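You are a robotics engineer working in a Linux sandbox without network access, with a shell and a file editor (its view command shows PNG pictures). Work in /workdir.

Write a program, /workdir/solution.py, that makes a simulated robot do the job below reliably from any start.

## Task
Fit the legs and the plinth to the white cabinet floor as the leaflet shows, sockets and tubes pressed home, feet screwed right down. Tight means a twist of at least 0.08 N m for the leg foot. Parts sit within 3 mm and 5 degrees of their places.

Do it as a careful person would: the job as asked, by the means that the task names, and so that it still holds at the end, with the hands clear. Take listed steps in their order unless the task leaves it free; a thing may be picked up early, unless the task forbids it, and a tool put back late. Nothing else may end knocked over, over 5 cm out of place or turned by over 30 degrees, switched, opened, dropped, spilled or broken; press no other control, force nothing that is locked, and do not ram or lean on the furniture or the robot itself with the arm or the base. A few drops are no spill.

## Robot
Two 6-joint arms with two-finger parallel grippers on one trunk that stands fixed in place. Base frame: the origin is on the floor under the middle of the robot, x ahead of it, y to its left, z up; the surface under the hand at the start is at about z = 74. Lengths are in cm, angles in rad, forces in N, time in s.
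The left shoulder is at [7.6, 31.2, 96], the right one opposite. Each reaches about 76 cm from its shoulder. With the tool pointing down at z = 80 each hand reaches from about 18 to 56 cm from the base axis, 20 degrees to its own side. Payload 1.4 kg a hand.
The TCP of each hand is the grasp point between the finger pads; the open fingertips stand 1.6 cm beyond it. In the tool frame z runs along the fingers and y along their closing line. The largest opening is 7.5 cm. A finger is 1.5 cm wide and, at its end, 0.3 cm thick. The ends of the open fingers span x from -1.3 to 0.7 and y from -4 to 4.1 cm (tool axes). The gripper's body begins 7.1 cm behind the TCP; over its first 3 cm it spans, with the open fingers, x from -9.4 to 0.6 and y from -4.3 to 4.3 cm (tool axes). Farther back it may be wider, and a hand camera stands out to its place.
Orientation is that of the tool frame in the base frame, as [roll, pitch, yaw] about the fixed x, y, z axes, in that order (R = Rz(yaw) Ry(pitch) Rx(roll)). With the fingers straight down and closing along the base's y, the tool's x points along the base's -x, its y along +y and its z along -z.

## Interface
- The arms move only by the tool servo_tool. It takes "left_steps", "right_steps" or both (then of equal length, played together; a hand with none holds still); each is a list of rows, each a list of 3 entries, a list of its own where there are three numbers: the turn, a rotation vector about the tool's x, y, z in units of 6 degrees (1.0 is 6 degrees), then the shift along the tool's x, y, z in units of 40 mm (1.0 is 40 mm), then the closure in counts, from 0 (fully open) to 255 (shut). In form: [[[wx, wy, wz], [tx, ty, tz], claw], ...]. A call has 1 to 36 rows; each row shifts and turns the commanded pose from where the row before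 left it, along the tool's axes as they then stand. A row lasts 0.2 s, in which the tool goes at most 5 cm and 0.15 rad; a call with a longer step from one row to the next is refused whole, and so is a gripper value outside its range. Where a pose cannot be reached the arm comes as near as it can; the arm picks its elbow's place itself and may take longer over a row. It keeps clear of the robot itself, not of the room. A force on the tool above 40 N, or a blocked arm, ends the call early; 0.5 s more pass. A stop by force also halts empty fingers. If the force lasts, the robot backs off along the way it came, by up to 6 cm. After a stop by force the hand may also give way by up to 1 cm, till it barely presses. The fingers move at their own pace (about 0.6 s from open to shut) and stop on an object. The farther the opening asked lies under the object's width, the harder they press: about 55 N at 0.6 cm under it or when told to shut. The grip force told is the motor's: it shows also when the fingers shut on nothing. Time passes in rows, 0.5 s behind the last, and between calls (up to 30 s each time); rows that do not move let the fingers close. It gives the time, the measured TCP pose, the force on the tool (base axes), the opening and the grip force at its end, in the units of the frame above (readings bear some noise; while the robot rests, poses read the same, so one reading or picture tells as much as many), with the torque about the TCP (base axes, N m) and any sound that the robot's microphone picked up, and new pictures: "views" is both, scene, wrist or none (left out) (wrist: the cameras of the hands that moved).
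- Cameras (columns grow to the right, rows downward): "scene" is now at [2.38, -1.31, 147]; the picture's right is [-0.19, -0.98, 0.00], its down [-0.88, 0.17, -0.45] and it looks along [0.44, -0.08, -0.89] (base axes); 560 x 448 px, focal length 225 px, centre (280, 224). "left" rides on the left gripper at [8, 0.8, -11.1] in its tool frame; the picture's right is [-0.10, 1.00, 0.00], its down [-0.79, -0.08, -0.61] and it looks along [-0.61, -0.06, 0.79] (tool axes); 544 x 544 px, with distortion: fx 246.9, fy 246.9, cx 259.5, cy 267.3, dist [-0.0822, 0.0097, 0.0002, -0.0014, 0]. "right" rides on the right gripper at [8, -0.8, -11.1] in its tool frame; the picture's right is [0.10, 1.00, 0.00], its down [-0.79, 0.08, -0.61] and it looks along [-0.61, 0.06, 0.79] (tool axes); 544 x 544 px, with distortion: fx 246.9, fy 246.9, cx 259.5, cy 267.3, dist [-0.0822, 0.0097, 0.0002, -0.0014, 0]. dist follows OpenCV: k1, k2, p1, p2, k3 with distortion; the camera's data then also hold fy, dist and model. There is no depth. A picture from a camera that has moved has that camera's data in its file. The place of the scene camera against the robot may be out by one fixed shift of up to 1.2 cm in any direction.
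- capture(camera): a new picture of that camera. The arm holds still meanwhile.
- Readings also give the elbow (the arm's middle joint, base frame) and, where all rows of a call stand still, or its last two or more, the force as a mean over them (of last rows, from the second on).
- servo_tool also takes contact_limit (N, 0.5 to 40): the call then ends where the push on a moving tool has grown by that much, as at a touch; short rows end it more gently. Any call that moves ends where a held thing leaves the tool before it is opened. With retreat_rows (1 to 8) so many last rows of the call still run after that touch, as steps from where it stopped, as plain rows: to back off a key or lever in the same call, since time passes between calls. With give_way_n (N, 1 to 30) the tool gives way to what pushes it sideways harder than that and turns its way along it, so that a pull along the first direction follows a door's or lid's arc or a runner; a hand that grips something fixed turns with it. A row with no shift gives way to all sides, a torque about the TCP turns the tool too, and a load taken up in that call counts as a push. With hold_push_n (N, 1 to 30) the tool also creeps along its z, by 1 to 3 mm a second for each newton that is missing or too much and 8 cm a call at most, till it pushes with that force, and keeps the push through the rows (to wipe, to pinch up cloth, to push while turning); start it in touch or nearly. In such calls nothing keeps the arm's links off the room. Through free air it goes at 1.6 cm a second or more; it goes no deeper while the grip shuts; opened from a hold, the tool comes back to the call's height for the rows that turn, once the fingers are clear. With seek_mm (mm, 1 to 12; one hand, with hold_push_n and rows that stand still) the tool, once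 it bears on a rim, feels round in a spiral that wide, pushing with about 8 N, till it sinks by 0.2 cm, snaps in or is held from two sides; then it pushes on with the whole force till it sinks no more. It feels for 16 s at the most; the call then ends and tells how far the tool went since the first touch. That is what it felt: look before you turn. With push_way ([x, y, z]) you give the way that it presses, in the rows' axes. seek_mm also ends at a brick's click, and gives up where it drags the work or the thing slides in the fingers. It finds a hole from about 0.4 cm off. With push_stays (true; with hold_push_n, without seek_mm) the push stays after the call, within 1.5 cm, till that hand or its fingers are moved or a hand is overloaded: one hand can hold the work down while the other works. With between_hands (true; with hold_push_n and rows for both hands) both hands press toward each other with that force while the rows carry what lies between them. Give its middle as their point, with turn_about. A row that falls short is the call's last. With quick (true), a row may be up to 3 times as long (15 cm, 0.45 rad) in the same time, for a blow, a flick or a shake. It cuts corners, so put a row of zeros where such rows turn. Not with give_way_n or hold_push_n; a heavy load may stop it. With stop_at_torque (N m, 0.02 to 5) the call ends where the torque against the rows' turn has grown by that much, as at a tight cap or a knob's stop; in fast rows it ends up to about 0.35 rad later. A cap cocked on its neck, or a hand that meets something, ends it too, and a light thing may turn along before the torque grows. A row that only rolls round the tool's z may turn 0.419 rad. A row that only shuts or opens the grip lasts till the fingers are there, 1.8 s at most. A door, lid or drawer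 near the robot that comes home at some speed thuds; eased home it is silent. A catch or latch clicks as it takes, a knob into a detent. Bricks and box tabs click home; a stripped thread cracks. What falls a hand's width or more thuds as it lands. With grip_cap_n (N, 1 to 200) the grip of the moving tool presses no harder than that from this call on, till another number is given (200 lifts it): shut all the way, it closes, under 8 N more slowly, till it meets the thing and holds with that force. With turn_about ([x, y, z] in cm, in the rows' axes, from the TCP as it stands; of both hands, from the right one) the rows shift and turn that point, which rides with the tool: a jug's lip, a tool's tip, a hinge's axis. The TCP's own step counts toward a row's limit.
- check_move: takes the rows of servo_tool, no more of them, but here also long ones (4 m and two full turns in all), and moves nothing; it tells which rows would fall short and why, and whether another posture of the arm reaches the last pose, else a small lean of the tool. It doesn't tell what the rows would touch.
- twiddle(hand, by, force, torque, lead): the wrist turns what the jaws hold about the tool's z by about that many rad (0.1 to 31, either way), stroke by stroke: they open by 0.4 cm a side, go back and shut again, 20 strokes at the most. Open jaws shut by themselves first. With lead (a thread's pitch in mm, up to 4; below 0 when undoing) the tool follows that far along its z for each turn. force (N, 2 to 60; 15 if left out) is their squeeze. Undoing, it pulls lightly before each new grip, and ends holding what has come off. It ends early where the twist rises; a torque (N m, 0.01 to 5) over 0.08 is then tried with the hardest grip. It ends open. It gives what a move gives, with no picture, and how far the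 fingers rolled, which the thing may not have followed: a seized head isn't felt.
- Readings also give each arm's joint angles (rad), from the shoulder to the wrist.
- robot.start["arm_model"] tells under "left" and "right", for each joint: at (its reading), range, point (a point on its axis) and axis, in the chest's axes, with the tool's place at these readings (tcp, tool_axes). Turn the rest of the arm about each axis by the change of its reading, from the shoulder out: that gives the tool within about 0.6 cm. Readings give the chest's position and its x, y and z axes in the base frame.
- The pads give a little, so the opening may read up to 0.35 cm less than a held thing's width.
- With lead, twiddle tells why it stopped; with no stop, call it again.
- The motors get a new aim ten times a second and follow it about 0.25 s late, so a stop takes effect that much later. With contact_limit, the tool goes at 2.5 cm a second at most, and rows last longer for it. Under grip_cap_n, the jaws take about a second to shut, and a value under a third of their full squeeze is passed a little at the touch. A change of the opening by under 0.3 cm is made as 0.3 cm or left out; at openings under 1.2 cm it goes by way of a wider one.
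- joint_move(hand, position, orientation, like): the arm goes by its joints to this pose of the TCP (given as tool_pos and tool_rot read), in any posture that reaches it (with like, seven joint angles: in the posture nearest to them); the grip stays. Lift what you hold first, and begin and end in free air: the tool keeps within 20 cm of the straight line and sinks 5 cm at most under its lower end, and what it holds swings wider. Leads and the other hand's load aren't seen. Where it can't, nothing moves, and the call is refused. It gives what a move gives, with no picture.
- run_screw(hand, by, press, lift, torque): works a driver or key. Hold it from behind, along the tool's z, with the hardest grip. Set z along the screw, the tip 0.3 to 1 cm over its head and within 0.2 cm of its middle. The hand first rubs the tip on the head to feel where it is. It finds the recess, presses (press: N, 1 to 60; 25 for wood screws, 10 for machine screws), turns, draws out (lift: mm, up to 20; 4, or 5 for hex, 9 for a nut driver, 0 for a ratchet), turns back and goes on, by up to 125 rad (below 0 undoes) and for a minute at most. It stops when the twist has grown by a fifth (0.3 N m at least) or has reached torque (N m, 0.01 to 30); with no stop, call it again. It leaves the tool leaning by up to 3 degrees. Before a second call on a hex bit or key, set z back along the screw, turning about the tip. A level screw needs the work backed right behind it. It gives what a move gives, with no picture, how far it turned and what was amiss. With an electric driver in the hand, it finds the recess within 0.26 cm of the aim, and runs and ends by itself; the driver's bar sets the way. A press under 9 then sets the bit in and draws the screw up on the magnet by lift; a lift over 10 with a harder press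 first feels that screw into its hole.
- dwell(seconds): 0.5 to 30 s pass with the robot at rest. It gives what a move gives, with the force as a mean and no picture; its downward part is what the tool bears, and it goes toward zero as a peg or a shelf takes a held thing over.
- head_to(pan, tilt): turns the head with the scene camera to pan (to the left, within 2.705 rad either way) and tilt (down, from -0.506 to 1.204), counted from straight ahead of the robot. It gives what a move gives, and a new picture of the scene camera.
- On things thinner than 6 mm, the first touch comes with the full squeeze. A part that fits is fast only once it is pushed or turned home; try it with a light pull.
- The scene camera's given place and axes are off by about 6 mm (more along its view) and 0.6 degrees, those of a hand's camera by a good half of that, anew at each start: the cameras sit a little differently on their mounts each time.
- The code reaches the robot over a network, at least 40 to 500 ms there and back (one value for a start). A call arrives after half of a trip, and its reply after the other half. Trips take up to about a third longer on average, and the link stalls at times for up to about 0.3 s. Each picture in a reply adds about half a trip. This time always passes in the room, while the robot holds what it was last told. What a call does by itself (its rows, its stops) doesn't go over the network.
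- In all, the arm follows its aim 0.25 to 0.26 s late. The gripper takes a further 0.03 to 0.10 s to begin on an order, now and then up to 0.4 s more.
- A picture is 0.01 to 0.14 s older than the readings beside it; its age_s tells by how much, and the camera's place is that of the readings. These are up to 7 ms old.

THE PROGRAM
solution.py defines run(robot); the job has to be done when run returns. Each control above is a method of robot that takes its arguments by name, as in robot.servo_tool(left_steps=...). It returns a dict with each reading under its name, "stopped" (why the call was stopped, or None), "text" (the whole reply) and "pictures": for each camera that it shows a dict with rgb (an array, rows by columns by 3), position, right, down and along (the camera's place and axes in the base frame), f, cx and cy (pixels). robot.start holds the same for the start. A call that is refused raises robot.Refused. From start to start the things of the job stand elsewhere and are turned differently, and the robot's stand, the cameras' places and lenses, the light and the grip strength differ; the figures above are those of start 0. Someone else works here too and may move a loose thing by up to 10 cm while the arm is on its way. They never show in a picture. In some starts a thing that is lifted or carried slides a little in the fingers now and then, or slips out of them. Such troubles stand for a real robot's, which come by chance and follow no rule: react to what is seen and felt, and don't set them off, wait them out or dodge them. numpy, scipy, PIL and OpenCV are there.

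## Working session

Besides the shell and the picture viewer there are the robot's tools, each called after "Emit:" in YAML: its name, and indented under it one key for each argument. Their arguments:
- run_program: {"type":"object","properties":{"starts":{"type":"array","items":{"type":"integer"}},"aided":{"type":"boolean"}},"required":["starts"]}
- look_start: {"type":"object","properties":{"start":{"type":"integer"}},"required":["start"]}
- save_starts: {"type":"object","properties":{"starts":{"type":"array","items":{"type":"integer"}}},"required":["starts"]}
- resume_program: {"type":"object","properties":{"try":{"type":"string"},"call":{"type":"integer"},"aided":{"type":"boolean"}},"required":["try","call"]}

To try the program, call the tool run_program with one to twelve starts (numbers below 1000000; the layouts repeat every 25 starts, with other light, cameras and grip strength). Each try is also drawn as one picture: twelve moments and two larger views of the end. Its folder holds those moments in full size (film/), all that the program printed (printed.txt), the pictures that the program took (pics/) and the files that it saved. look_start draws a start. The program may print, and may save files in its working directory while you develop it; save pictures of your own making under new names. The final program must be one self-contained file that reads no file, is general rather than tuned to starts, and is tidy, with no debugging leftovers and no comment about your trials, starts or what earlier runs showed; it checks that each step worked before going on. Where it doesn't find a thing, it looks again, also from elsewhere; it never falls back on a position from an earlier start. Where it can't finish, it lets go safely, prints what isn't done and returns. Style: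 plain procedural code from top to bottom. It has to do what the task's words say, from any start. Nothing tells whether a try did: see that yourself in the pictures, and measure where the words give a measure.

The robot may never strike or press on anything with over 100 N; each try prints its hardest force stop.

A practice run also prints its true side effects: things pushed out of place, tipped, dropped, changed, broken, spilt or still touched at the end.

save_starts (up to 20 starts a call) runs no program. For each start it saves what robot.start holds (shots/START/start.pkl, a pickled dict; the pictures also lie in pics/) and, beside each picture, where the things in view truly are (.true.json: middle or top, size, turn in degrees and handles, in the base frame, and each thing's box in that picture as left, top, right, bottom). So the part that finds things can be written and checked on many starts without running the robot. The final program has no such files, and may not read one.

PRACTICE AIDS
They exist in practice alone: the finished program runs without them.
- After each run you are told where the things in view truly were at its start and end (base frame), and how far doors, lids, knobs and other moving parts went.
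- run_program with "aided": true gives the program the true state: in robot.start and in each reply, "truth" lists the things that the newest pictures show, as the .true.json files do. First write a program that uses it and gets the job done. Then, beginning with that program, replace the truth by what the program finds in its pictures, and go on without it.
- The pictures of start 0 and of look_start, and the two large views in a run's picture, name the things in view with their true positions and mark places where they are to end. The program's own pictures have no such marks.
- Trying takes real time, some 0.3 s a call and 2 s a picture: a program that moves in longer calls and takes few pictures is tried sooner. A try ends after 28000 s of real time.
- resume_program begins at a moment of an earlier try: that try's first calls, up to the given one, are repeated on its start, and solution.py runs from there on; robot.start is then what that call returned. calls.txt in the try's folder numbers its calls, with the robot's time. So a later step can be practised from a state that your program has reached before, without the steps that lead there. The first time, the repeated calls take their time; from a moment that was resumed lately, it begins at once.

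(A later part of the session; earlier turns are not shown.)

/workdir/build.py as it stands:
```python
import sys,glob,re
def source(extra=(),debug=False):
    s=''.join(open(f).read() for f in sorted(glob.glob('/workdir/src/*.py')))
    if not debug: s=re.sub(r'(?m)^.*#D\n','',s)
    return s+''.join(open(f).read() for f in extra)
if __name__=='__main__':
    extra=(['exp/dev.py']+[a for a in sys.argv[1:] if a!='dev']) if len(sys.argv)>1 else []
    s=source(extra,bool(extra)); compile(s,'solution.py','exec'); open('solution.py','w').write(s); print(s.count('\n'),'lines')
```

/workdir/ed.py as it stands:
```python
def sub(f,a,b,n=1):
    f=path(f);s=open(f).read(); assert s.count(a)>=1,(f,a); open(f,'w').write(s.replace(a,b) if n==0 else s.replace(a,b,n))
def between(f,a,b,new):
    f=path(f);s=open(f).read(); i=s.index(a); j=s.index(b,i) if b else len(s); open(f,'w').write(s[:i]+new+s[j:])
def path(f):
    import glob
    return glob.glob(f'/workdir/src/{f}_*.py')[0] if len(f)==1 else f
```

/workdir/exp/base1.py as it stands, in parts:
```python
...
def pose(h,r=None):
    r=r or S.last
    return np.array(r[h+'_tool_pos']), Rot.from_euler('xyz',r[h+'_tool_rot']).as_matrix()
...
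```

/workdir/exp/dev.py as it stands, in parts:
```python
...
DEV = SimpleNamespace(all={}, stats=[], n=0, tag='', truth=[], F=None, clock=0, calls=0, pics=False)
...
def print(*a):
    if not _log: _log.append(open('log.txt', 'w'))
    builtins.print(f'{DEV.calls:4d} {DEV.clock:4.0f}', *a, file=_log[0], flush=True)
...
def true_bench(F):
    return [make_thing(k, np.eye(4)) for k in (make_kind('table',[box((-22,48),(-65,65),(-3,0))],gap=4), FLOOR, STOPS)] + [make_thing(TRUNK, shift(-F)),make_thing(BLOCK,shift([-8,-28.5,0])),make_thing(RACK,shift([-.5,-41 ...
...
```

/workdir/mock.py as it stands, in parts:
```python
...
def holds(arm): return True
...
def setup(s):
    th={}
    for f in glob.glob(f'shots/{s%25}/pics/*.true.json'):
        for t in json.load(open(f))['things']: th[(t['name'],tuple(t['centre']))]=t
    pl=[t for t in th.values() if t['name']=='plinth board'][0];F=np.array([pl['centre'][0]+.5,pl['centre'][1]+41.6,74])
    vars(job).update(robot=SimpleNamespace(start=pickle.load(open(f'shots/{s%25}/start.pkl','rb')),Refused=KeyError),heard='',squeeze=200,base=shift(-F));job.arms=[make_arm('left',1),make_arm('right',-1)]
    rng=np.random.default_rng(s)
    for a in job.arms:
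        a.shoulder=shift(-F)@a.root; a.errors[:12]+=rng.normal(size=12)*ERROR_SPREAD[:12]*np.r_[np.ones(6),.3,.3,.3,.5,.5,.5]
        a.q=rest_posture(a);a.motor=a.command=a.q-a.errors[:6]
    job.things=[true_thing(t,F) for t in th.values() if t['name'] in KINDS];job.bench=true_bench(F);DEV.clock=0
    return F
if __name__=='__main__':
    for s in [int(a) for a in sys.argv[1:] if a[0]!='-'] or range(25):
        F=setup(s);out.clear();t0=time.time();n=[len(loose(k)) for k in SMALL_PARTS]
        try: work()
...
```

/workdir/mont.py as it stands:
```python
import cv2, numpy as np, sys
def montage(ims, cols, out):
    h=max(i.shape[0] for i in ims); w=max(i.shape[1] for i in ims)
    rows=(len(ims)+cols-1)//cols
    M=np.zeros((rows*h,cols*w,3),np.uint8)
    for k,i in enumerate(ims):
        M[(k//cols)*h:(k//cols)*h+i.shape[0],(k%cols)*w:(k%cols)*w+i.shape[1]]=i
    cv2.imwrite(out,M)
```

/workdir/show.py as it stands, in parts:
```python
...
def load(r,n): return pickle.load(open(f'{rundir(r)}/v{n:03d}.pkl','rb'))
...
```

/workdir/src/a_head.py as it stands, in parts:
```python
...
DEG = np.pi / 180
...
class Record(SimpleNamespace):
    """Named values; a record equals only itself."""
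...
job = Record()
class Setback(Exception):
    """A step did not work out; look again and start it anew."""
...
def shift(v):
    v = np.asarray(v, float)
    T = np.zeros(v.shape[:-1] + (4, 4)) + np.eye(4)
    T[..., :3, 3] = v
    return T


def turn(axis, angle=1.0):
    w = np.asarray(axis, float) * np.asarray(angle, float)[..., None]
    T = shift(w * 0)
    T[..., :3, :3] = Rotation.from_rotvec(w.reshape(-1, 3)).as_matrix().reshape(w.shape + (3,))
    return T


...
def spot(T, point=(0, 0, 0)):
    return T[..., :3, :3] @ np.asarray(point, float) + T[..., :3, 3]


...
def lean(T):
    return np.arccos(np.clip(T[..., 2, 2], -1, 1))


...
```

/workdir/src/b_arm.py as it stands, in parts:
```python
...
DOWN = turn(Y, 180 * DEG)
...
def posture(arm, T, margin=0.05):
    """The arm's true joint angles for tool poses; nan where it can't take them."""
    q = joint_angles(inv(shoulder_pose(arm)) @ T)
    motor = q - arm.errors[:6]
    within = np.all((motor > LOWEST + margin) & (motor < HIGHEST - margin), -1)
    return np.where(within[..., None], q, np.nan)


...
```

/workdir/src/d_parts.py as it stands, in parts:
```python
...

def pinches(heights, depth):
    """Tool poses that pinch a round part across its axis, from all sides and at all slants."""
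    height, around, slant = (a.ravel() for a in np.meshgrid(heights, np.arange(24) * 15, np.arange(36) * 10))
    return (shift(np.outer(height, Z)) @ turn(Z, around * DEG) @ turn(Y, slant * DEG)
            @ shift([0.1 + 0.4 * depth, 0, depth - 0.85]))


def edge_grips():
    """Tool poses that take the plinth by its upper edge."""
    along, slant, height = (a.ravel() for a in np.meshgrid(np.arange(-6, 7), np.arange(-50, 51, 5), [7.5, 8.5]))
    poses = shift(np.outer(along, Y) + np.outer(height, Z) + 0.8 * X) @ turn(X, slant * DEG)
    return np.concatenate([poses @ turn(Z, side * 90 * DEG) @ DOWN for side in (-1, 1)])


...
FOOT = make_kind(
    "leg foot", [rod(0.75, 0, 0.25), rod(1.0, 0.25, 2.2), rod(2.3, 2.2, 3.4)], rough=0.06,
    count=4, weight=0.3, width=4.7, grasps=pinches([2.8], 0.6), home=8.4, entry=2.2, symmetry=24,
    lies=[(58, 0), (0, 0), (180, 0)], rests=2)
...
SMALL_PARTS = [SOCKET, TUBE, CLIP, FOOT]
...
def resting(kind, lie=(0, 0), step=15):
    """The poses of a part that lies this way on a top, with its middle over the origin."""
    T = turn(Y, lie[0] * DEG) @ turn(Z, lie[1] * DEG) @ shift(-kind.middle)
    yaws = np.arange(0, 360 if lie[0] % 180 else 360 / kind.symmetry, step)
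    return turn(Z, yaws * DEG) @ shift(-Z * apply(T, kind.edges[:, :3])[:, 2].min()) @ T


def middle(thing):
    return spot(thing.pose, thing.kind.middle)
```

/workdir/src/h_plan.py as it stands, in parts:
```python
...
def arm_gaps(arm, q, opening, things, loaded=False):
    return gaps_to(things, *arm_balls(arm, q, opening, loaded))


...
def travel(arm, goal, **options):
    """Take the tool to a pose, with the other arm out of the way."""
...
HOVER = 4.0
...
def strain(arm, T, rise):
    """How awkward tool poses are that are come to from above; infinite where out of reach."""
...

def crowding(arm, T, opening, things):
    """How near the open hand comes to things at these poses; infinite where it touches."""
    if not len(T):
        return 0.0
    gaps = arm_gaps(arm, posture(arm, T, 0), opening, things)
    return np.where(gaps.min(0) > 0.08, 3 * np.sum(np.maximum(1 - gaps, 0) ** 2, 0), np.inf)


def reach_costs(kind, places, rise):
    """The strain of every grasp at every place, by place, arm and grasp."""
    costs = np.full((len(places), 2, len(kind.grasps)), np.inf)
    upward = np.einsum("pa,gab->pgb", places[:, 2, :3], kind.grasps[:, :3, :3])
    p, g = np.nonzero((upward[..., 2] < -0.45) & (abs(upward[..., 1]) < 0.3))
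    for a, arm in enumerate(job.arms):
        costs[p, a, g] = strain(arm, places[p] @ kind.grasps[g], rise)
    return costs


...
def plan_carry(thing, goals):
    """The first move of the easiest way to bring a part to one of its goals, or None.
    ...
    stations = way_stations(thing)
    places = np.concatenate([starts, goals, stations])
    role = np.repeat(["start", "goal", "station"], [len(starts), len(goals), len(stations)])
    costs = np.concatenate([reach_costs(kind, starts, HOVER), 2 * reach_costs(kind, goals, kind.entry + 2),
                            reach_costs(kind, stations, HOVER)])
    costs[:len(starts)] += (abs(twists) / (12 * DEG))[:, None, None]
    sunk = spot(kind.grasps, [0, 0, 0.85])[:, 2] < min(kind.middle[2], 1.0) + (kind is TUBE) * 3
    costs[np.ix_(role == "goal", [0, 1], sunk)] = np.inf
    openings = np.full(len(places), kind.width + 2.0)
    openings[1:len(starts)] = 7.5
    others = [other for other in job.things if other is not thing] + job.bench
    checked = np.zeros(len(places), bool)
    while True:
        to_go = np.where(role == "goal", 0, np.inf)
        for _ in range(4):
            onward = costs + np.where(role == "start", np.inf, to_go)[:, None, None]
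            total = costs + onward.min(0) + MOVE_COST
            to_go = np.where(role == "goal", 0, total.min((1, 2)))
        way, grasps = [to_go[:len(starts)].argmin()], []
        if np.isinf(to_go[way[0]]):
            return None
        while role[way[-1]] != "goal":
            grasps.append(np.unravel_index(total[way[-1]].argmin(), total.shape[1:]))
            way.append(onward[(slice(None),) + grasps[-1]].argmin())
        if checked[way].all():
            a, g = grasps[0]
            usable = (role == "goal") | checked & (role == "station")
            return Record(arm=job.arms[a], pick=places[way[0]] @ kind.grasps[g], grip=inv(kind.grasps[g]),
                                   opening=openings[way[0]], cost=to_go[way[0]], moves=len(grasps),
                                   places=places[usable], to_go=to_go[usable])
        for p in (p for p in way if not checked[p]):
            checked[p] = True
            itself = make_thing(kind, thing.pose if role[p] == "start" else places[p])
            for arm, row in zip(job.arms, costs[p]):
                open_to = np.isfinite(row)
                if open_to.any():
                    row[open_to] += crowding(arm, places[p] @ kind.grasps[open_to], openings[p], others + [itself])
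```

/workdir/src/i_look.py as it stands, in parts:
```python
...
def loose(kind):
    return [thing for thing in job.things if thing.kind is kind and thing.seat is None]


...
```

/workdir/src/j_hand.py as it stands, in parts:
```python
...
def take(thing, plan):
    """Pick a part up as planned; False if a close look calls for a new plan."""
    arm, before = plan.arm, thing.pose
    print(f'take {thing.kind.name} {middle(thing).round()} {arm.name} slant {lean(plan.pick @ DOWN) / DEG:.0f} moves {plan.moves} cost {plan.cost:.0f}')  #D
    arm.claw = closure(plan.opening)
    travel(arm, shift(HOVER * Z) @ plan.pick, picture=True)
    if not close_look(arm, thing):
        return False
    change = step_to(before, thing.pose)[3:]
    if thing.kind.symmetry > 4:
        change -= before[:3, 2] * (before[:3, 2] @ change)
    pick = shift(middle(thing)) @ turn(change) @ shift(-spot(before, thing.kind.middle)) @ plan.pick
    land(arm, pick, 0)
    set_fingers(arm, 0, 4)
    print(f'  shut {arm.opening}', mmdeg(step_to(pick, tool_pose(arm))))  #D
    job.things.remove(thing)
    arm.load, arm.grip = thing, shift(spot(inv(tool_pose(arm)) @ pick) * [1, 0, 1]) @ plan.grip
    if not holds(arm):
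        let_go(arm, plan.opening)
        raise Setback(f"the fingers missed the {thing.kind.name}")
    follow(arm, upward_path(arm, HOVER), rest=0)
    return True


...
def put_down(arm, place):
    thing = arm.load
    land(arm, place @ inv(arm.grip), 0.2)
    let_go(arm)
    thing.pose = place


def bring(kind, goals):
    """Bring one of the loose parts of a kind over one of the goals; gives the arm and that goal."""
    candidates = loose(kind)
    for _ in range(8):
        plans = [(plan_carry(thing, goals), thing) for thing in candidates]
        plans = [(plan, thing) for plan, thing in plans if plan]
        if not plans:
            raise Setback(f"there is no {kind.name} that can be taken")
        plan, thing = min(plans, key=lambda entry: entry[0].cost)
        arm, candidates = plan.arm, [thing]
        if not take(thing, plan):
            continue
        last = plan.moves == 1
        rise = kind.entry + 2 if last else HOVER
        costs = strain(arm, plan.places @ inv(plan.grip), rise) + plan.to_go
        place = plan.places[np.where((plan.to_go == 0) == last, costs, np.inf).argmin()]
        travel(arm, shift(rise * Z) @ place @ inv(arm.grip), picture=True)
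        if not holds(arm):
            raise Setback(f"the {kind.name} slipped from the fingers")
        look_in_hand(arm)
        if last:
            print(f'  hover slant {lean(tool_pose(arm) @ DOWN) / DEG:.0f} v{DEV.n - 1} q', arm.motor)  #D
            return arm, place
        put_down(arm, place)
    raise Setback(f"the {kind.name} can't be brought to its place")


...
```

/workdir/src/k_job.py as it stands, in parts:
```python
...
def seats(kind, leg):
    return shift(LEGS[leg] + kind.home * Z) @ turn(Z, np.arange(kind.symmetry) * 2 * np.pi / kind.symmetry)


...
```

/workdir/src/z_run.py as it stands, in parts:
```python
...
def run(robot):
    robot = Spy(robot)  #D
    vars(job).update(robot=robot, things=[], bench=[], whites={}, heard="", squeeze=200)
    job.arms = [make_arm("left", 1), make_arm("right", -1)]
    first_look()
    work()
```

```bash
cd /workdir; cat > t.py <<'E'
import json,glob,numpy as np
for s in range(25):
    th={}
    for f in glob.glob(f'shots/{s}/pics/*.true.json'):
        for t in json.load(open(f))['things']: th[(t['name'],tuple(t['centre']))]=t
    pl=[t for t in th.values() if t['name']=='plinth board'][0];F=np.array([pl['centre'][0]+.5,pl['centre'][1]+41.6,74])
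    o=[]
    for nm in ('socket','tube','clip','foot'):
        o.append(nm[0].upper()+':'+' '.join('%.0f,%.0f%s'%(t['centre'][0],t['centre'][1],'' if nm in('socket',) and t['tilt']<8 else '/%.0f'%t['tilt']+('z%.1f'%(t['centre'][2]-74) if nm=='foot' else '')) for t in th.values() if nm in t['name']))
    print(s,F[:2],' '.join(o))
E
python3 t.py
```

```text
0 [ 49.5 -14. ] S:42,8 35,27 52,7 45,24 T:71,9/90 68,19/90 55,23/90 55,41/90 C:67,-38/0 35,-61/0 F:72,-48/0z1.7 56,-47/0z1.7 29,-33/0z1.7 56,-35/0z1.7
1 [44.5  1. ] S:34,27 34,37 45,22 43,36 T:57,25/90 59,30/90 51,38/90 60,42/90 C:26,-24/0 63,-20/0 F:52,-28/0z1.7 44,-51/0z1.7 27,-14/0z1.7 46,-26/58z1.7
2 [49.5 -4. ] S:35,24 46,38 47,16 43,28 T:54,22/90 66,24/90 61,32/90 66,46/90 C:69,-12/0 66,-36/0 F:49,-53/0z1.7 57,-26/0z1.7 29,-34/0z1.7 53,-39/0z1.7
3 [ 44.5 -14. ] S:30,10 30,20 46,14 41,24 T:63,10/90 54,10/90 57,20/90 44,35/90 C:54,-38/0 62,-47/0 F:48,-47/0z1.7 27,-42/56z1.7 27,-35/0z1.7 52,-65/0z1.7
4 [44.5 -9. ] S:27,5 34,19 50,13 45,22 T:60,15/90 53,22/0 54,27/0 39,30/0 C:58,-34/0 54,-41/0 F:64,-26/0z1.7 46,-36/58z1.7 24,-42/0z1.7
5 [44.5 -9. ] S:28,16 30,30 41,18 47,29 T:63,14/90 52,19/0 59,23/90 63,31/90 C:47,-32/0 57,-41/0 F:63,-13/0z1.7 29,-59/0z1.7 27,-41/58z1.7 38,-62/0z1.7
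6 [ 44.5 -14. ] S:30,12 30,20 40,9 39,21 T:51,6/90 72,5/90 64,19/90 49,20/90 C:50,-41/0 24,-41/0 F:52,-49/0z1.7 43,-66/0z1.7 38,-51/18z2.0 26,-32/0z1.7
7 [ 54.5 -14. ] S:38,14 46,31 48,9 47,20 T:74,10/90 64,11/90 81,20/90 56,30/90 C:55,-69/0 74,-50/0 F:61,-42/0z1.7 38,-33/0z1.7 36,-17/0z1.7 36,-48/0z1.7
8 [44.5 -4. ] S:30,17 31,32 41,16 45,41 T:66,16/90 56,22/90 43,25/90 55,32/90 C:63,-35/0 63,-26/0 F:47,-40/0z1.7 26,-24/56z1.7 33,-42/58z1.7 60,-52/0z1.7
9 [ 39.5 -14. ] S:28,13 28,26 38,10 39,26 T:52,10/0 48,15/0 48,24/90 34,36/90 C:65,-40/0 45,-42/0 F:34,-33/58z1.7 35,-46/0z2.5 22,-31/0z1.7 28,-46/0z2.5
10 [39.5  1. ] S:31,23 32,37 40,24 48,37 T:54,26/90 48,24/0 63,41/90 54,52/90 C:44,-48/0 48,-33/0 F:28,-50/0z1.7 63,-16/0z1.7 51,-25/0z1.7 21,-11/0z1.7
11 [49.5 -4. ] S:40,26 43,43 45,16 53,35 T:78,21/90 63,21/90 63,31/90 67,42/90 C:56,-36/0 32,-29/0 F:45,-29/0z2.5 32,-38/58z1.7 29,-12/0z1.7 32,-22/0z1.7
12 [ 39.5 -19. ] S:24,10 27,27 38,5 44,24 T:50,6/90 51,14/90 60,23/90 46,32/90 C:24,-69/0 54,-50/0 F:45,-39/0z1.7 33,-38/58z1.7 22,-24/0z1.7
13 [ 39.5 -14. ] S:24,9 30,33 37,11 29,21 T:48,10/90 50,15/0 45,22/90 53,34/90 C:48,-39/0 56,-47/0 F:22,-29/0z1.7 41,-46/58z1.7 21,-35/58z1.7 25,-62/0z1.7
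14 [ 49.5 -14. ] S:33,11 40,25 43,6 52,25 T:53,8/90 58,16/0 65,11/90 64,22/90 C:68,-16/0 55,-47/0 F:63,-37/0z1.7 31,-25/0z1.7 66,-47/0z1.7
15 [44.5 -4. ] S:34,17 36,42 42,21 38,30 T:51,17/90 63,20/0 63,34/90 52,29/90 C:62,2/0 54,-38/0 F:49,-25/0z1.7 60,-26/0z1.7 27,-30/58z1.7 46,-39/58z1.7
16 [ 54.5 -14. ] S:42,10 40,22 58,7 49,28 T:70,8/90 72,21/90 55,20/90 56,32/90 C:58,-37/0 77,-39/0 F:50,-39/0z2.5 36,-12/0z1.7 36,-36/58z1.7 56,-48/0z1.7
17 [ 49.5 -14. ] S:39,13 34,24 49,8 56,29 T:60,8/90 69,13/0 66,27/90 43,42/90 C:58,-41/0 69,-44/0 F:32,-24/0z1.7 52,-40/58z1.7 40,-66/0z1.7 31,-37/0z1.7
18 [49.5  1. ] S:38,26 37,39 47,28 48,36 T:56,21/90 62,29/90 50,44/90 65,51/90 C:32,-8/0 70,-34/0 F:58,-23/0z1.7 71,-22/0z1.7 31,-15/0z1.7 31,-34/0z1.7
19 [ 54.5 -14. ] S:40,11 42,30 54,9 53,21 T:70,7/90 62,17/0 61,29/90 80,28/90 C:66,-38/0 80,-38/0 F:51,-33/58z1.7 34,-12/0z1.7 34,-33/0z1.7 35,-45/0z1.7
20 [49.5 -9. ] S:36,20 34,31 47,15 56,24 T:59,12/90 68,13/90 73,24/90 61,33/90 C:30,-39/0 68,-26/0 F:57,-33/0z1.7 36,-29/51z1.8 67,-42/0z1.7 41,-62/0z1.7
21 [ 44.5 -14. ] S:31,16 29,26 45,8 46,19 T:56,8/90 68,12/90 56,25/90 51,35/90 C:41,-65/0 51,-43/0 F:65,-47/0z1.7 41,-33/58z1.7 26,-39/0z1.7 55,-34/0z1.7
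22 [ 39.5 -14. ] S:26,14 25,26 36,10 35,25 T:62,1/90 48,10/90 50,21/90 46,32/90 C:58,-34/0 58,-16/0 F:40,-39/56z1.7 22,-31/0z1.7 28,-46/0z2.5
23 [ 44.5 -14. ] S:36,10 31,19 46,10 40,24 T:63,3/90 61,15/90 49,23/90 71,22/90 C:63,-11/0 49,-37/0 F:26,-30/0z1.7 60,-43/0z1.7 56,-36/0z1.7 46,-67/0z1.7
24 [49.5 -9. ] S:36,13 35,23 46,12 45,25 T:61,15/90 52,24/90 63,29/90 48,34/90 C:64,-57/0 57,-39/0 F:49,-28/58z1.7 58,-31/0z1.7 31,-13/0z1.7 42,-60/0z1.7
```

```bash
cd /workdir; cat show.py; cat > t.py <<'E'
import cv2,numpy as np,json,glob
ims=[]
for s in (3,4,5,9,13,15,16,21):
    im=cv2.imread(glob.glob(f'shots/{s}/pics/*right.png')[0]); im=cv2.resize(im,(440,440)); cv2.putText(im,str(s),(5,25),0,.9,(0,0,255),2); ims.append(im)
cv2.imwrite('v/a.png',np.vstack([np.hstack(ims[:4]),np.hstack(ims[4:])]))
E
python3 t.py
```

```text
import pickle,sys,cv2,glob,numpy as np
from mont import montage
import types
if 'rec' not in sys.modules:
    sys.modules['rec']=types.ModuleType('rec');sys.modules['rec'].Record=type('Record',(types.SimpleNamespace,),{})
def rundir(r): return sorted(glob.glob(f'/workdir/runs/{r}*'))[-1]
def load(r,n): return pickle.load(open(f'{rundir(r)}/v{n:03d}.pkl','rb'))
def img(r,n,crop=True):
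    d=load(r,n);im=d['rgb'][:,:,::-1]
    if 'hand' in d: im=im[::-1,::-1][140 if crop else 0:]
    im=im.copy();cv2.putText(im,f"{n} {d['tag']}",(5,16),0,.5,(0,0,255));return im
if __name__=='__main__':
    montage([img(sys.argv[1],int(n)) for n in sys.argv[2:]],3,'v/a.png')
```

View /workdir/v/a.png

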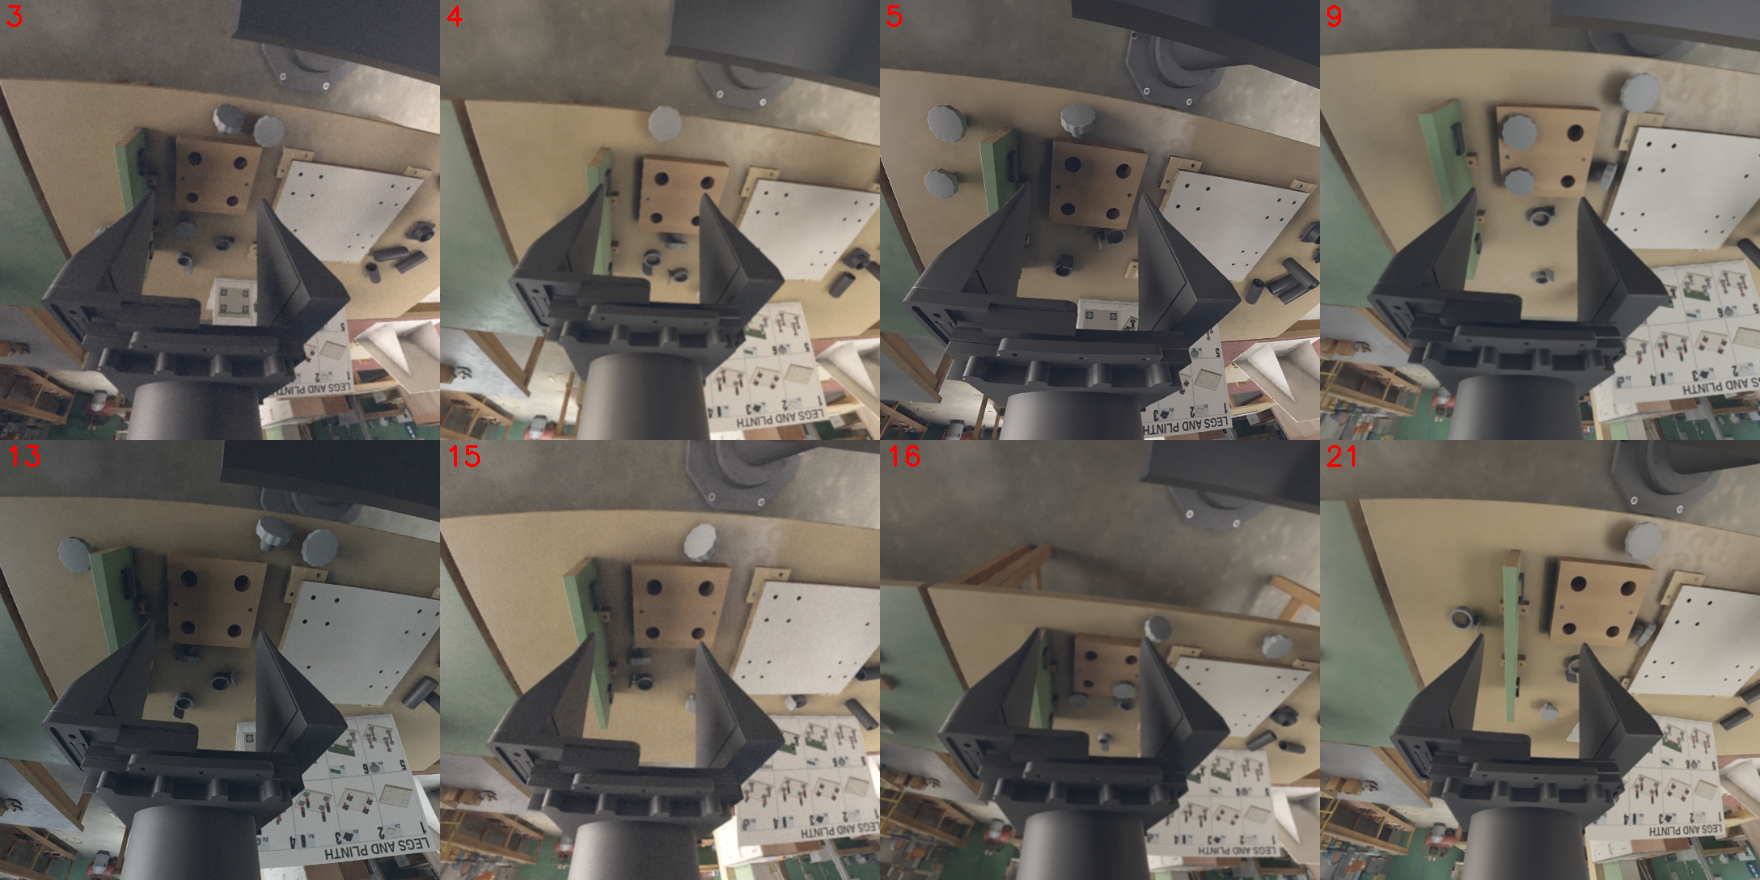

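```bash
cd /workdir; cat > t.py <<'E'
from ed import *
between('d','def pinches','def edge_grips','''def pinches(heights, depth):
    """Tool poses that pinch a round part across its axis, from all sides and at all slants."""
    height, around, slant = (a.ravel() for a in np.meshgrid(heights, np.arange(24) * 15, np.arange(72) * 5))
    return (shift(np.outer(height, Z)) @ turn(Z, around * DEG) @ turn(Y, slant * DEG)
            @ shift([0.1 + 0.4 * depth, 0, depth - 0.85]))


''')
sub('d','grasps=pinches([2.8], 0.6), home','grasps=np.r_[pinches([2.8], 0.6), pinches([3.1], 0)],\n    home')
between('h','def crowding','def reach_costs','''def crowding(arm, T, opening, things, rise=HOVER):
    """How near the open hand comes to things at and above these poses; infinite where it touches."""
    if not len(T):
        return 0.0
    gaps = np.minimum(*(arm_gaps(arm, posture(arm, shift(lift * Z) @ T, -0.1), opening, things) for lift in (0, rise)))
    return np.where(gaps.min(0) > 0.08, 3 * np.sum(np.maximum(1 - gaps / 1.3, 0) ** 2, 0), np.inf)


''')
sub('h','kind.width + 2.0)','kind.width + 1.0)')
between('h','            a, g = grasps[0]','        for p in (p for','''            arm, grasp = job.arms[grasps[0][0]], kind.grasps[grasps[0][1]]
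            pick, opening = places[way[0]] @ grasp, openings[way[0]]
            opening = min(np.linspace(opening, min(opening + 1.2, 7.5), 4),
                          key=lambda wider: crowding(arm, pick[None], wider, others)[0] - wider)
            return Record(arm=arm, pick=pick, grip=inv(grasp), opening=opening, place=places[way[1]],
                          cost=to_go[way[0]], moves=len(grasps))
''')
between('j','        costs = strain(arm, plan.places','        if not holds(arm):\n            raise Setback(f"the {kind.name} slipped','''        travel(arm, shift(rise * Z) @ plan.place @ inv(arm.grip), picture=True)
''')
sub('j','return arm, place\n        put_down(arm, place)','return arm, plan.place\n        put_down(arm, plan.place)')
sub('mock.py',"job.bench=true_bench(F);DEV.clock=0","""job.bench=true_bench(F);DEV.clock=0
    for t in loose(FOOT):
        if lean(t.pose)>.1:
            d=middle(t)-[-8,-28.5,0];k=abs(d[:2]).argmax();a=np.arctan2(*(np.eye(2)[k]*np.sign(d[k]))[::-1])+(s>=25)*rng.normal()*.5
            t.pose=shift(middle(t)*[1,1,0])@turn(Z,a)@resting(FOOT,(58,0))[0]""")
E
python3 t.py
cat > diag.py <<'E'
import sys
from mock import *
import mock
def why(t):
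    k=t.kind;others=[o for o in job.things if o is not t]+job.bench;L=[]
    c=reach_costs(k,t.pose[None],HOVER)[0]
    for arm,row in zip(job.arms,c):
        ok=np.isfinite(row)
        if not ok.any(): continue
        T=t.pose@k.grasps[ok]
        g=np.minimum(*(arm_gaps(arm,posture(arm,shift(l*Z)@T,-.1),k.width+1,others+[t]) for l in (0,HOVER)))
        b=g.min(0).argmax()
        L.append('%s n%d free%d best s%.0f %s'%(arm.name,ok.sum(),(g.min(0)>.08).sum(),lean(T[b]@DOWN)/DEG,[((others+[t])[i].kind.name.split()[-1],round(float(g[i,b]),1)) for i in np.flatnonzero(g[:,b]<.3)]))
    return L
for s in [int(a) for a in sys.argv[1:]] or range(25):
    F=setup(s)
    for k in SMALL_PARTS:
        for leg in range(k.count):
            ps=[(plan_carry(t,seats(k,leg)),t) for t in loose(k)];ok=[p for p in ps if p[0]]
            if ok: t=min(ok,key=lambda p:p[0].cost)[1]
            elif ps:
                t=ps[0][1];builtins.print(s,k.name,leg,(middle(t)+F).round()[:2],round(lean(t.pose)/DEG),'r %.1f'%min(norm((middle(t)-spot(a.shoulder))[:2]) for a in job.arms),why(t),flush=True)
            else: continue
            t.pose,t.seat=seats(k,leg)[0],leg
E
(python3 diag.py `seq 0 12` > v/d1.txt & python3 diag.py `seq 13 24` > v/d2.txt; wait); cat v/d1.txt v/d2.txt
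```

```text
Still running in the background as job /tmp/bash_jobs.1000/b4164e323262 (pid 6021).
```

```bash
cd /workdir; cat v/d1.txt v/d2.txt; top -bn1 | head -12
```

```text
2 plinth clip 1 [ 69. -12.] 0 r 65.2 ["right n25 free0 best s45 [('socket', 0.2), ('table', 0.3), ('floor', -0.3), ('clip', -0.2)]"]
7 leg tube 2 [74. 10.] 90 r 71.2 []
7 leg tube 3 [81. 20.] 90 r 75.2 []
7 plinth clip 0 [ 55. -69.] 0 r 62.9 ["right n34 free0 best s50 [('table', 0.2), ('clip', -0.4)]"]
7 plinth clip 1 [ 74. -50.] 0 r 70.9 ["right n3 free0 best s60 [('foot', -2.3), ('table', -2.5)]"]
13 leg foot 3 [ 21. -35.] 58 r 16.2 ["right n96 free0 best s35 [('floor', -0.2), ('stops', 0.2), ('trunk', -0.3), ('block', 0.2)]"]
14 plinth clip 1 [ 68. -16.] 0 r 63.3 ["right n29 free0 best s40 [('table', 0.3), ('clip', -0.2)]"]
16 leg tube 3 [72. 21.] 90 r 66.9 []
16 plinth clip 1 [ 77. -39.] 0 r 71.8 ["right n1 free0 best s60 [('table', -2.5)]"]
17 plinth clip 1 [ 69. -44.] 0 r 64.7 ["right n30 free0 best s45 [('table', 0.3), ('rack', -0.1), ('clip', -0.1)]"]
19 leg tube 3 [80. 28.] 90 r 74.5 []
19 plinth clip 1 [ 80. -38.] 0 r 73.9 []
20 plinth clip 1 [ 68. -26.] 0 r 62.5 ["right n37 free0 best s35 [('table', 0.3), ('clip', -0.3)]"]
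top - 17:29:28 up  7:27,  0 users,  load average: 2.46, 2.20, 1.35
Tasks: 85 total, 3 running, 82 sleep, 0 d-sleep, 0 stopped, 0 zombie
%Cpu(s):100.0 us,  0.0 sy,  0.0 ni,  0.0 id,  0.0 wa,  0.0 hi,  0.0 si,  0.0 st 
MiB Mem :   3984.7 total,   3293.3 free,    589.1 used,    329.9 buff/cache     
MiB Swap:      0.0 total,      0.0 free,      0.0 used.   3395.7 avail Mem 

  PID USER      PR  NI    VIRT    RES    SHR S  %CPU  %MEM     TIME+ COMMAND
 6027 agent     20   0  540452 170716  45676 R  96.7   4.2  12:24.08 python3.13
 6030 agent     20   0  541784 172072  45336 R  96.7   4.2  12:33.22 python3.13
  442 root      20   0   26980  21428   5704 S   4.8   0.5   1:58.31 python3.13
    1 root      10 -10   66096  13820  10044 S   0.0   0.3   1:22.45 process_a+
    2 root      20   0       0      0      0 S   0.0   0.0   0:00.01 kthreadd
```

```bash
cd /workdir; sleep 60; tail -n 3 v/d1.txt v/d2.txt; kill -- -6021; cat > t.py <<'E'
from mock import *
import cProfile,pstats
F=setup(3)
cProfile.run('[plan_carry(loose(k)[0],seats(k,0)) for k in SMALL_PARTS]','/tmp/p')
pstats.Stats('/tmp/p').sort_stats('cumtime').print_stats(16)
E
python3 t.py | tail -24 | cut -c1-150
```

```text
==> v/d1.txt <==
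7 leg tube 3 [81. 20.] 90 r 75.2 []
7 plinth clip 0 [ 55. -69.] 0 r 62.9 ["right n34 free0 best s50 [('table', 0.2), ('clip', -0.4)]"]
7 plinth clip 1 [ 74. -50.] 0 r 70.9 ["right n3 free0 best s60 [('foot', -2.3), ('table', -2.5)]"]

==> v/d2.txt <==
19 leg tube 3 [80. 28.] 90 r 74.5 []
19 plinth clip 1 [ 80. -38.] 0 r 73.9 []
20 plinth clip 1 [ 68. -26.] 0 r 62.5 ["right n37 free0 best s35 [('table', 0.3), ('clip', -0.3)]"]
         578087 function calls in 7.549 seconds

   Ordered by: cumulative time
   List reduced from 154 to 16 due to restriction <16>

   ncalls  tottime  percall  cumtime  percall filename:lineno(function)
        1    0.000    0.000    7.549    7.549 {built-in method builtins.exec}
        1    0.002    0.002    7.549    7.549 <string>:1(<module>)
        4    0.399    0.100    7.547    1.887 <string>:1290(plan_carry)
      164    0.007    0.000    5.991    0.037 <string>:1255(crowding)
      492    0.008    0.000    5.980    0.012 <string>:1259(<genexpr>)
      328    0.007    0.000    5.833    0.018 <string>:1182(arm_gaps)
      336    1.271    0.004    5.586    0.017 <string>:1159(gaps_to)
    23189    2.706    0.000    2.706    0.000 {method 'reduce' of 'numpy.ufunc' objects}
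     6988    0.789    0.000    1.451    0.000 <string>:392(distance)
       12    0.058    0.005    0.944    0.079 <string>:1263(reach_costs)
     7990    0.006    0.000    0.787    0.000 {method 'min' of 'numpy.ndarray' objects}
       24    0.115    0.005    0.704    0.029 <string>:1245(strain)
      376    0.091    0.000    0.697    0.002 <string>:165(posture)
      376    0.314    0.001    0.550    0.001 <string>:122(joint_angles)
```

```bash
cd /workdir; ls runs | tail -5; cut -c1-200 runs/023*/log.txt | head -90; cat exp/e20.py
```

```text
022_start10
022_start19
022_start2
022_start3
023_start3
 303  825   stroke right slant 5 span 190
 311  853     0 v56 shut [-0.0 0.1 0.4 | 4.67 16.1 end [0.2 1.0 0.9 | 0.1 0.3 -0.2] 4.65 0.11 z 9.49 0.76 <-0.6 -0.8 -0.1 y91 t0/1>
 315  872     1 v57 shut [-1.1 -1.4 -1.7  4.65 15.9 end [-0.4 1.7 -1.3 | 0.3 0.4 -0.0] 4.62 0.09 z 9.36 0.79 <-0.7 -0.9 -0.4 y-99 t0/1>
 319  890     2 v58 shut [-0.8 -2.1 -0.2  4.71 16.1 end [-0.1 2.4 0.1 | 0.4 0.1 -0.2] 4.71 0.08 z 9.21 0.74 <-0.5 -1.0 0.1 y70 t0/1>
 323  908     3 v59 shut [-0.2 -1.9 1.1 |  4.65 15.8 end [-0.0 2.4 1.1 | 0.2 0.1 -0.2] 4.65 0.04 z 9.01 0.75 <-0.3 -0.9 0.1 y-120 t0/1>
 327  925     4 v60 shut [-0.3 -1.1 3.0 |  4.65 16.4 end [-0.3 1.3 2.9 | 0.0 -0.3 -0.4] 4.65 0.09 z 8.86 0.78 <-0.0 -0.2 -0.4 y50 t0/0>
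 331  943     5 v61 shut [0.1 -0.5 0.9 |  4.71 16.2 end [0.0 1.6 1.3 | -0.3 0.1 -0.4] 4.71 0.16 z 8.71 0.73 <0.2 -1.1 0.1 y-141 t0/0>
 335  961     6 v62 shut [0.1 -0.2 2.2 |  4.65 16.9 end [0.1 1.4 2.1 | -0.4 -0.2 -0.9] 4.62 0.07 z 8.53 0.76 <0.1 -1.0 0.3 y28 t0/0>
 339  979     7 v63 shut [-0.4 0.7 0.1 | 4.67 16.4 end [-2.4 7.8 -0.6 | 0.3 0.2 3.6] 4.67 0.77 z 8.46 0.73 <0.2 -0.2 -0.4 y-79 t0/0>
 342  987 ure(arm, place @ helix, -0.05), rest=1, press=3)
    ~~~~~~^^^^^^^^^^^^^^^^^^^^^^^^^^^^^^^^^^^^^^^^^^^^^^^^^^^^^^^^^^
  File "solution.py", line 317, in follow
    send(arm, commands, picture)
    ~~~~^^^^^^^^^^^^^^^^^^^^^^^^
  File "solution.py", line 284, in send
    play({arm: commands}, picture)
    ~~~~^^^^^^^^^^^^^^^^^^^^^^^^^^
  File "solution.py", line 280, in play
    raise Setback(f"a move was stopped: {reply['stopped'] or 'out of reach'}")
<run_path>.Setback: a move was stopped: stopped in row 20 (right hand): the held thing left the tool; the commanded pose is now the measured one

 344  991 take leg foot [-18. -21.   2.] right slant 20 moves 1 cost 5
 345  996   close v64 0.64 cover 0.96 cal 3 0.93 3 [0.5 0.5 0.0 | -0.3 0.1 -0.1] <0.6 -0.4 0.0 y170 t0/0>
 348 1002   shut 4.6 [0.4 -0.4 1.0 | -0.1 -0.2 0.1]
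 350 1009   in hand v65 cal 0 0.82 2 still 0.75 [-0.3 -0.1 -0.4 | -0.0 0.0 -0.0] <-1.4 -0.3 -0.2 y-132 t1/0> slid 0.79 [-1.6 -0.1 0.2 | 0.0 1.3 -0.0] <-2.3 -0.2 0.4 y-132 t1/1>
 350 1009   hover slant 20 v65 q [ 0.58  0.88 -0.69  1.08 -0.18  0.56]
 354 1017     land [0. 0.] [0.7 0. ] [0.1 -0.9 -9.0 | -0.2 0.1 -0.0]  
 357 1022   SET leg foot 1 fast False v66 0.73 [-0.1 0.1 11.9 | -0.3 0.1 0.0] <-1.0 0.0 -13.0 y-133 t0/0>
 357 1022   stroke right slant 25 span 140
 365 1051     0 v67 shut [0.2 -1.1 1.0 |  4.67 16.7 end [-0.8 0.6 0.4 | 0.1 0.2 0.0] 4.67 0.07 z 9.51 0.73 <-0.8 -0.4 0.1 y88 t0/0>
 369 1066     1 v68 shut [-0.6 0.1 -0.5  4.6 16.8 end [0.2 -0.5 -0.2 | 0.1 -0.1 -0.2] 4.6 0.08 z 9.40 0.76 <0.1 -0.3 -0.0 y-53 t0/0>
 373 1082     2 v69 shut [-0.2 -0.1 0.6  4.69 16.8 end [0.2 -0.7 1.3 | 0.2 -0.1 -0.3] 4.69 0.06 z 9.27 0.76 <0.1 -0.2 -0.3 y167 t0/0>
 377 1097     3 v70 shut [0.2 0.1 3.5  4.67 16.8 end [0.4 -1.4 3.7 | -0.2 -0.5 -0.0] 4.67 0.09 z 9.15 0.76 <0.1 -0.3 -0.5 y27 t0/0>
 381 1112     4 v71 shut [-0.4 -0.2 2.0 4.6 16.3 end [0.5 -1.1 2.5 | 0.2 -0.3 -0.2] 4.6 0.07 z 9.03 0.79 <0.1 -0.4 -0.7 y-113 t0/0>
 385 1128     5 v72 shut [-0.1 -1.2 1.6 | 4.69 16.8 end [-0.7 -0.1 1.8 | 0.3 -0.3 -0.1] 4.69 0.05 z 8.92 0.78 <0.0 -0.2 -0.8 y107 t0/0>
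 389 1143     6 v73 shut [0.4 -1.8 0.6 | 4.67 16.0 end [-0.9 0.0 1.0 | 0.5 0.0 -0.1] 4.67 0.09 z 8.81 0.75 <-0.0 -0.3 0.1 y-33 t0/0>
 393 1158     7 v74 shut [0.1 0.2 1.9 | 4.62 16.6 end [0.6 -1.4 2.1 | 0.1 -0.3 -0.1] 4.62 0.06 z 8.68 0.79 <-0.1 -0.3 -0.2 y-173 t0/0>
 397 1174     8 v75 shut [0.0 -1.1 1.5  4.69 16.4 end [-0.4 -0.3 2.2 | 0.5 0.0 -0.1] 4.69 0.07 z 8.57 0.77 <-0.0 -0.2 -0.3 y48 t0/0>
 401 1189     9 v76 shut [-0.1 -1.5 -0.6  4.65 16.0 end [-1.0 -0.1 -0.0 | 0.9 0.2 -0.2] 4.65 0.12 z 8.47 0.75 <-0.0 -0.3 -0.3 y-91 t0/0>
 405 1205     10 v77 shut [-0.4 -2.0 0.1 | 4.62 16.5 end [-2.3 -0.2 -1.3 | -0.1 1.1 3.0] 4.67 0.7 z 8.43 0.80 <0.7 -0.2 -0.7 y-133 t1/0>
 409 1219     11 v78 shut [-0.0 -2.4 -0.8 | 4.67 27.9 end [-4.3 1.8 -0.6 | -0.3 1.8 5.7] 4.65 1.21 z 8.49 0.79 <0.5 -1.0 -0.1 y-133 t1/1>
 413 1234     12 v79 shut [-0.4 -1.2 -1.1 | 4.67 35.6 end [-5.2 2.2 -0.4 | -0.5 2.0 6.5] 4.62 1.41 z 8.56 0.81 <1.1 -1.8 -0.4 y-133 t2/2>
 416 1243 ure(arm, place @ helix, -0.05), rest=1, press=3)
    ~~~~~~^^^^^^^^^^^^^^^^^^^^^^^^^^^^^^^^^^^^^^^^^^^^^^^^^^^^^^^^^^
  File "solution.py", line 317, in follow
    send(arm, commands, picture)
    ~~~~^^^^^^^^^^^^^^^^^^^^^^^^
  File "solution.py", line 284, in send
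    play({arm: commands}, picture)
    ~~~~^^^^^^^^^^^^^^^^^^^^^^^^^^
  File "solution.py", line 280, in play
    raise Setback(f"a move was stopped: {reply['stopped'] or 'out of reach'}")
<run_path>.Setback: a move was stopped: stopped in row 24 (right hand): the held thing left the tool; the commanded pose is now the measured one

 418 1247 take plinth board [  0. -43.   5.] right slant 0 moves 1 cost 4
 419 1252   close v80 0.40 cover 0.58 cal 0 0.75 1 [-0.3 8.9 0.1 | 0.0 0.0 1.0] <6.9 -2.1 0.1 y-180 t0/0>
 419 1252 take plinth board [  0. -42.   5.] right slant 0 moves 1 cost 4
 420 1255   close v81 0.58 cover 0.71 cal 0 0.75 2 [-4.8 1.2 -0.1 | 0.0 0.0 -0.2] <2.1 -0.9 0.0 y-180 t0/0>
 424 1266   shut 1.47 [0.6 0.8 -0.5 | -0.0 0.1 0.3]
 426 1274   in hand v82 cal 4 0.89 4 still 0.78 [-0.3 -0.8 -5.0 | -0.0 -0.0 -0.2] <0.5 -0.9 -4.1 y-90 t0/0> slid 0.93 [-0.0 1.7 -2.9 | 1.8 -0.1 -0.3] <0.7 0.1 -2.0 y-90 t0/2>
 426 1274   hover slant 0 v82 q [ 0.39  0.51  0.01  1.05 -0.   -1.16]
 430 1284   fork right 30 45 cost 3.4
 431 1289   close v83 0.76 cover 0.13 cal 5 0.76 5 [0.1 1.2 -0.1 | 0.0 0.0 0.2] <1.6 1.2 -0.1 y-90 t0/0>
 431 1289   fork left 30 45 cost 3.4
 432 1296   close v84 0.78 cover 0.03 cal 6 0.78 1 [-0.3 -3.6 -0.0 | 0.0 0.0 0.2] <1.4 -2.4 -0.1 y-90 t0/0>
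 439 1311     bear [-3.01 -0.24  1.79] [[-2.1, -4.1, 0.9], [0.9, 2.8, 1.4]] [2.46, 2.44] [[1.9, 1.6, -0.4], [2.3, -5.5, -0.5]] <3.4 -0.4 -0.1 y-89 t0/0> v86
 441 1316     bear [-3.01 -0.24 13.29] [[-8.6, -3.5, -5.9], [4.9, 1.4, 5.5]] [2.48, 2.51] [[1.2, 6.4, -6.9], [2.3, -6.7, -5.5]] <4.4 -0.4 2.9 y-87 t3/0> v88
 443 1321     bear [ 9.3  0.  13.3] [[-3.2, -1.2, 3.6], [2.0, 5.4, 0.3]] [2.55, 2.46] [[-13.7, 9.2, -4.4], [-13.6, -2.9, -4.8]] <2.5 -5.0 1.0 y-89 t0/0> v90
 445 1325     bear [9.2  0.   5.65] [[-4.5, -14.2, 2.5], [0.7, -7.1, -3.8]] [2.58, 2.51] [[-1.0, 6.6, 2.5], [-0.2, -3.7, 2.4]] <3.5 8.0 3.5 y-89 t2/0> v92
 447 1327     bear [8.9  0.   5.35] [[3.4, 2.9, 0.8], [2.1, 8.2, 5.0]] [2.62, 2.44] [[12.1, -2.8, -2.0], [12.2, -9.0, -4.0]] <-0.5 -7.0 0.5 y-90 t2/0> v94
 449 1330     bear [8.35 0.   5.05] [[-3.6, -9.6, 1.0], [-1.8, -3.8, 0.6]] [2.62, 2.51] [[13.0, -1.7, -2.6], [12.2, -7.1, -3.2]] <4.0 5.0 3.5 y-90 t4/0> v96
 451 1333     bear [8.35 0.   3.45] [[-0.7, -2.8, 3.5], [-0.5, 3.0, 1.4]] [2.65, 2.46] [[-0.8, 2.2, 2.8], [2.1, -5.1, 2.8]] <2.0 -3.0 1.5 y-90 t2/0> v98
 453 1336     bear [8.6 0.  1.5] [[-0.6, -5.2, 6.4], [0.2, 0.5, 5.9]] [2.65, 2.46] [[-1.3, 2.7, 5.2], [1.4, -3.4, 4.9]] <2.5 0.0 -3.0 y-90 t0/0> v100
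 457 1344   SET plinth True v101 0.74 [-0.7 3.4 -1.9 | 0.1 0.1 0.3] <2.5 1.0 -0.0 y-90 t0/0>
import traceback
def run(robot):
    restore(robot, '022_start3', 55)
    job.squeeze = 200
    for a in job.arms: a.thrust = 0; a.lag *= 0
    foot = job.things[-1]; foot.seat = 0; foot.pose = shift(LEGS[0] + 9.6 * Z)
    for step in (lambda: fit_part(FOOT, 0), lambda: fit_part(FOOT, 1), lambda: (setattr(DEV, 'pics', True), fit_plinth())):
        try: step()
        except Exception:
            print(traceback.format_exc()[-600:])
            job.squeeze = 200
            for a in job.arms:
                if not parked(a): set_fingers(a, 7); a.load = None; follow(a, upward_path(a, 5), picture=True)
```

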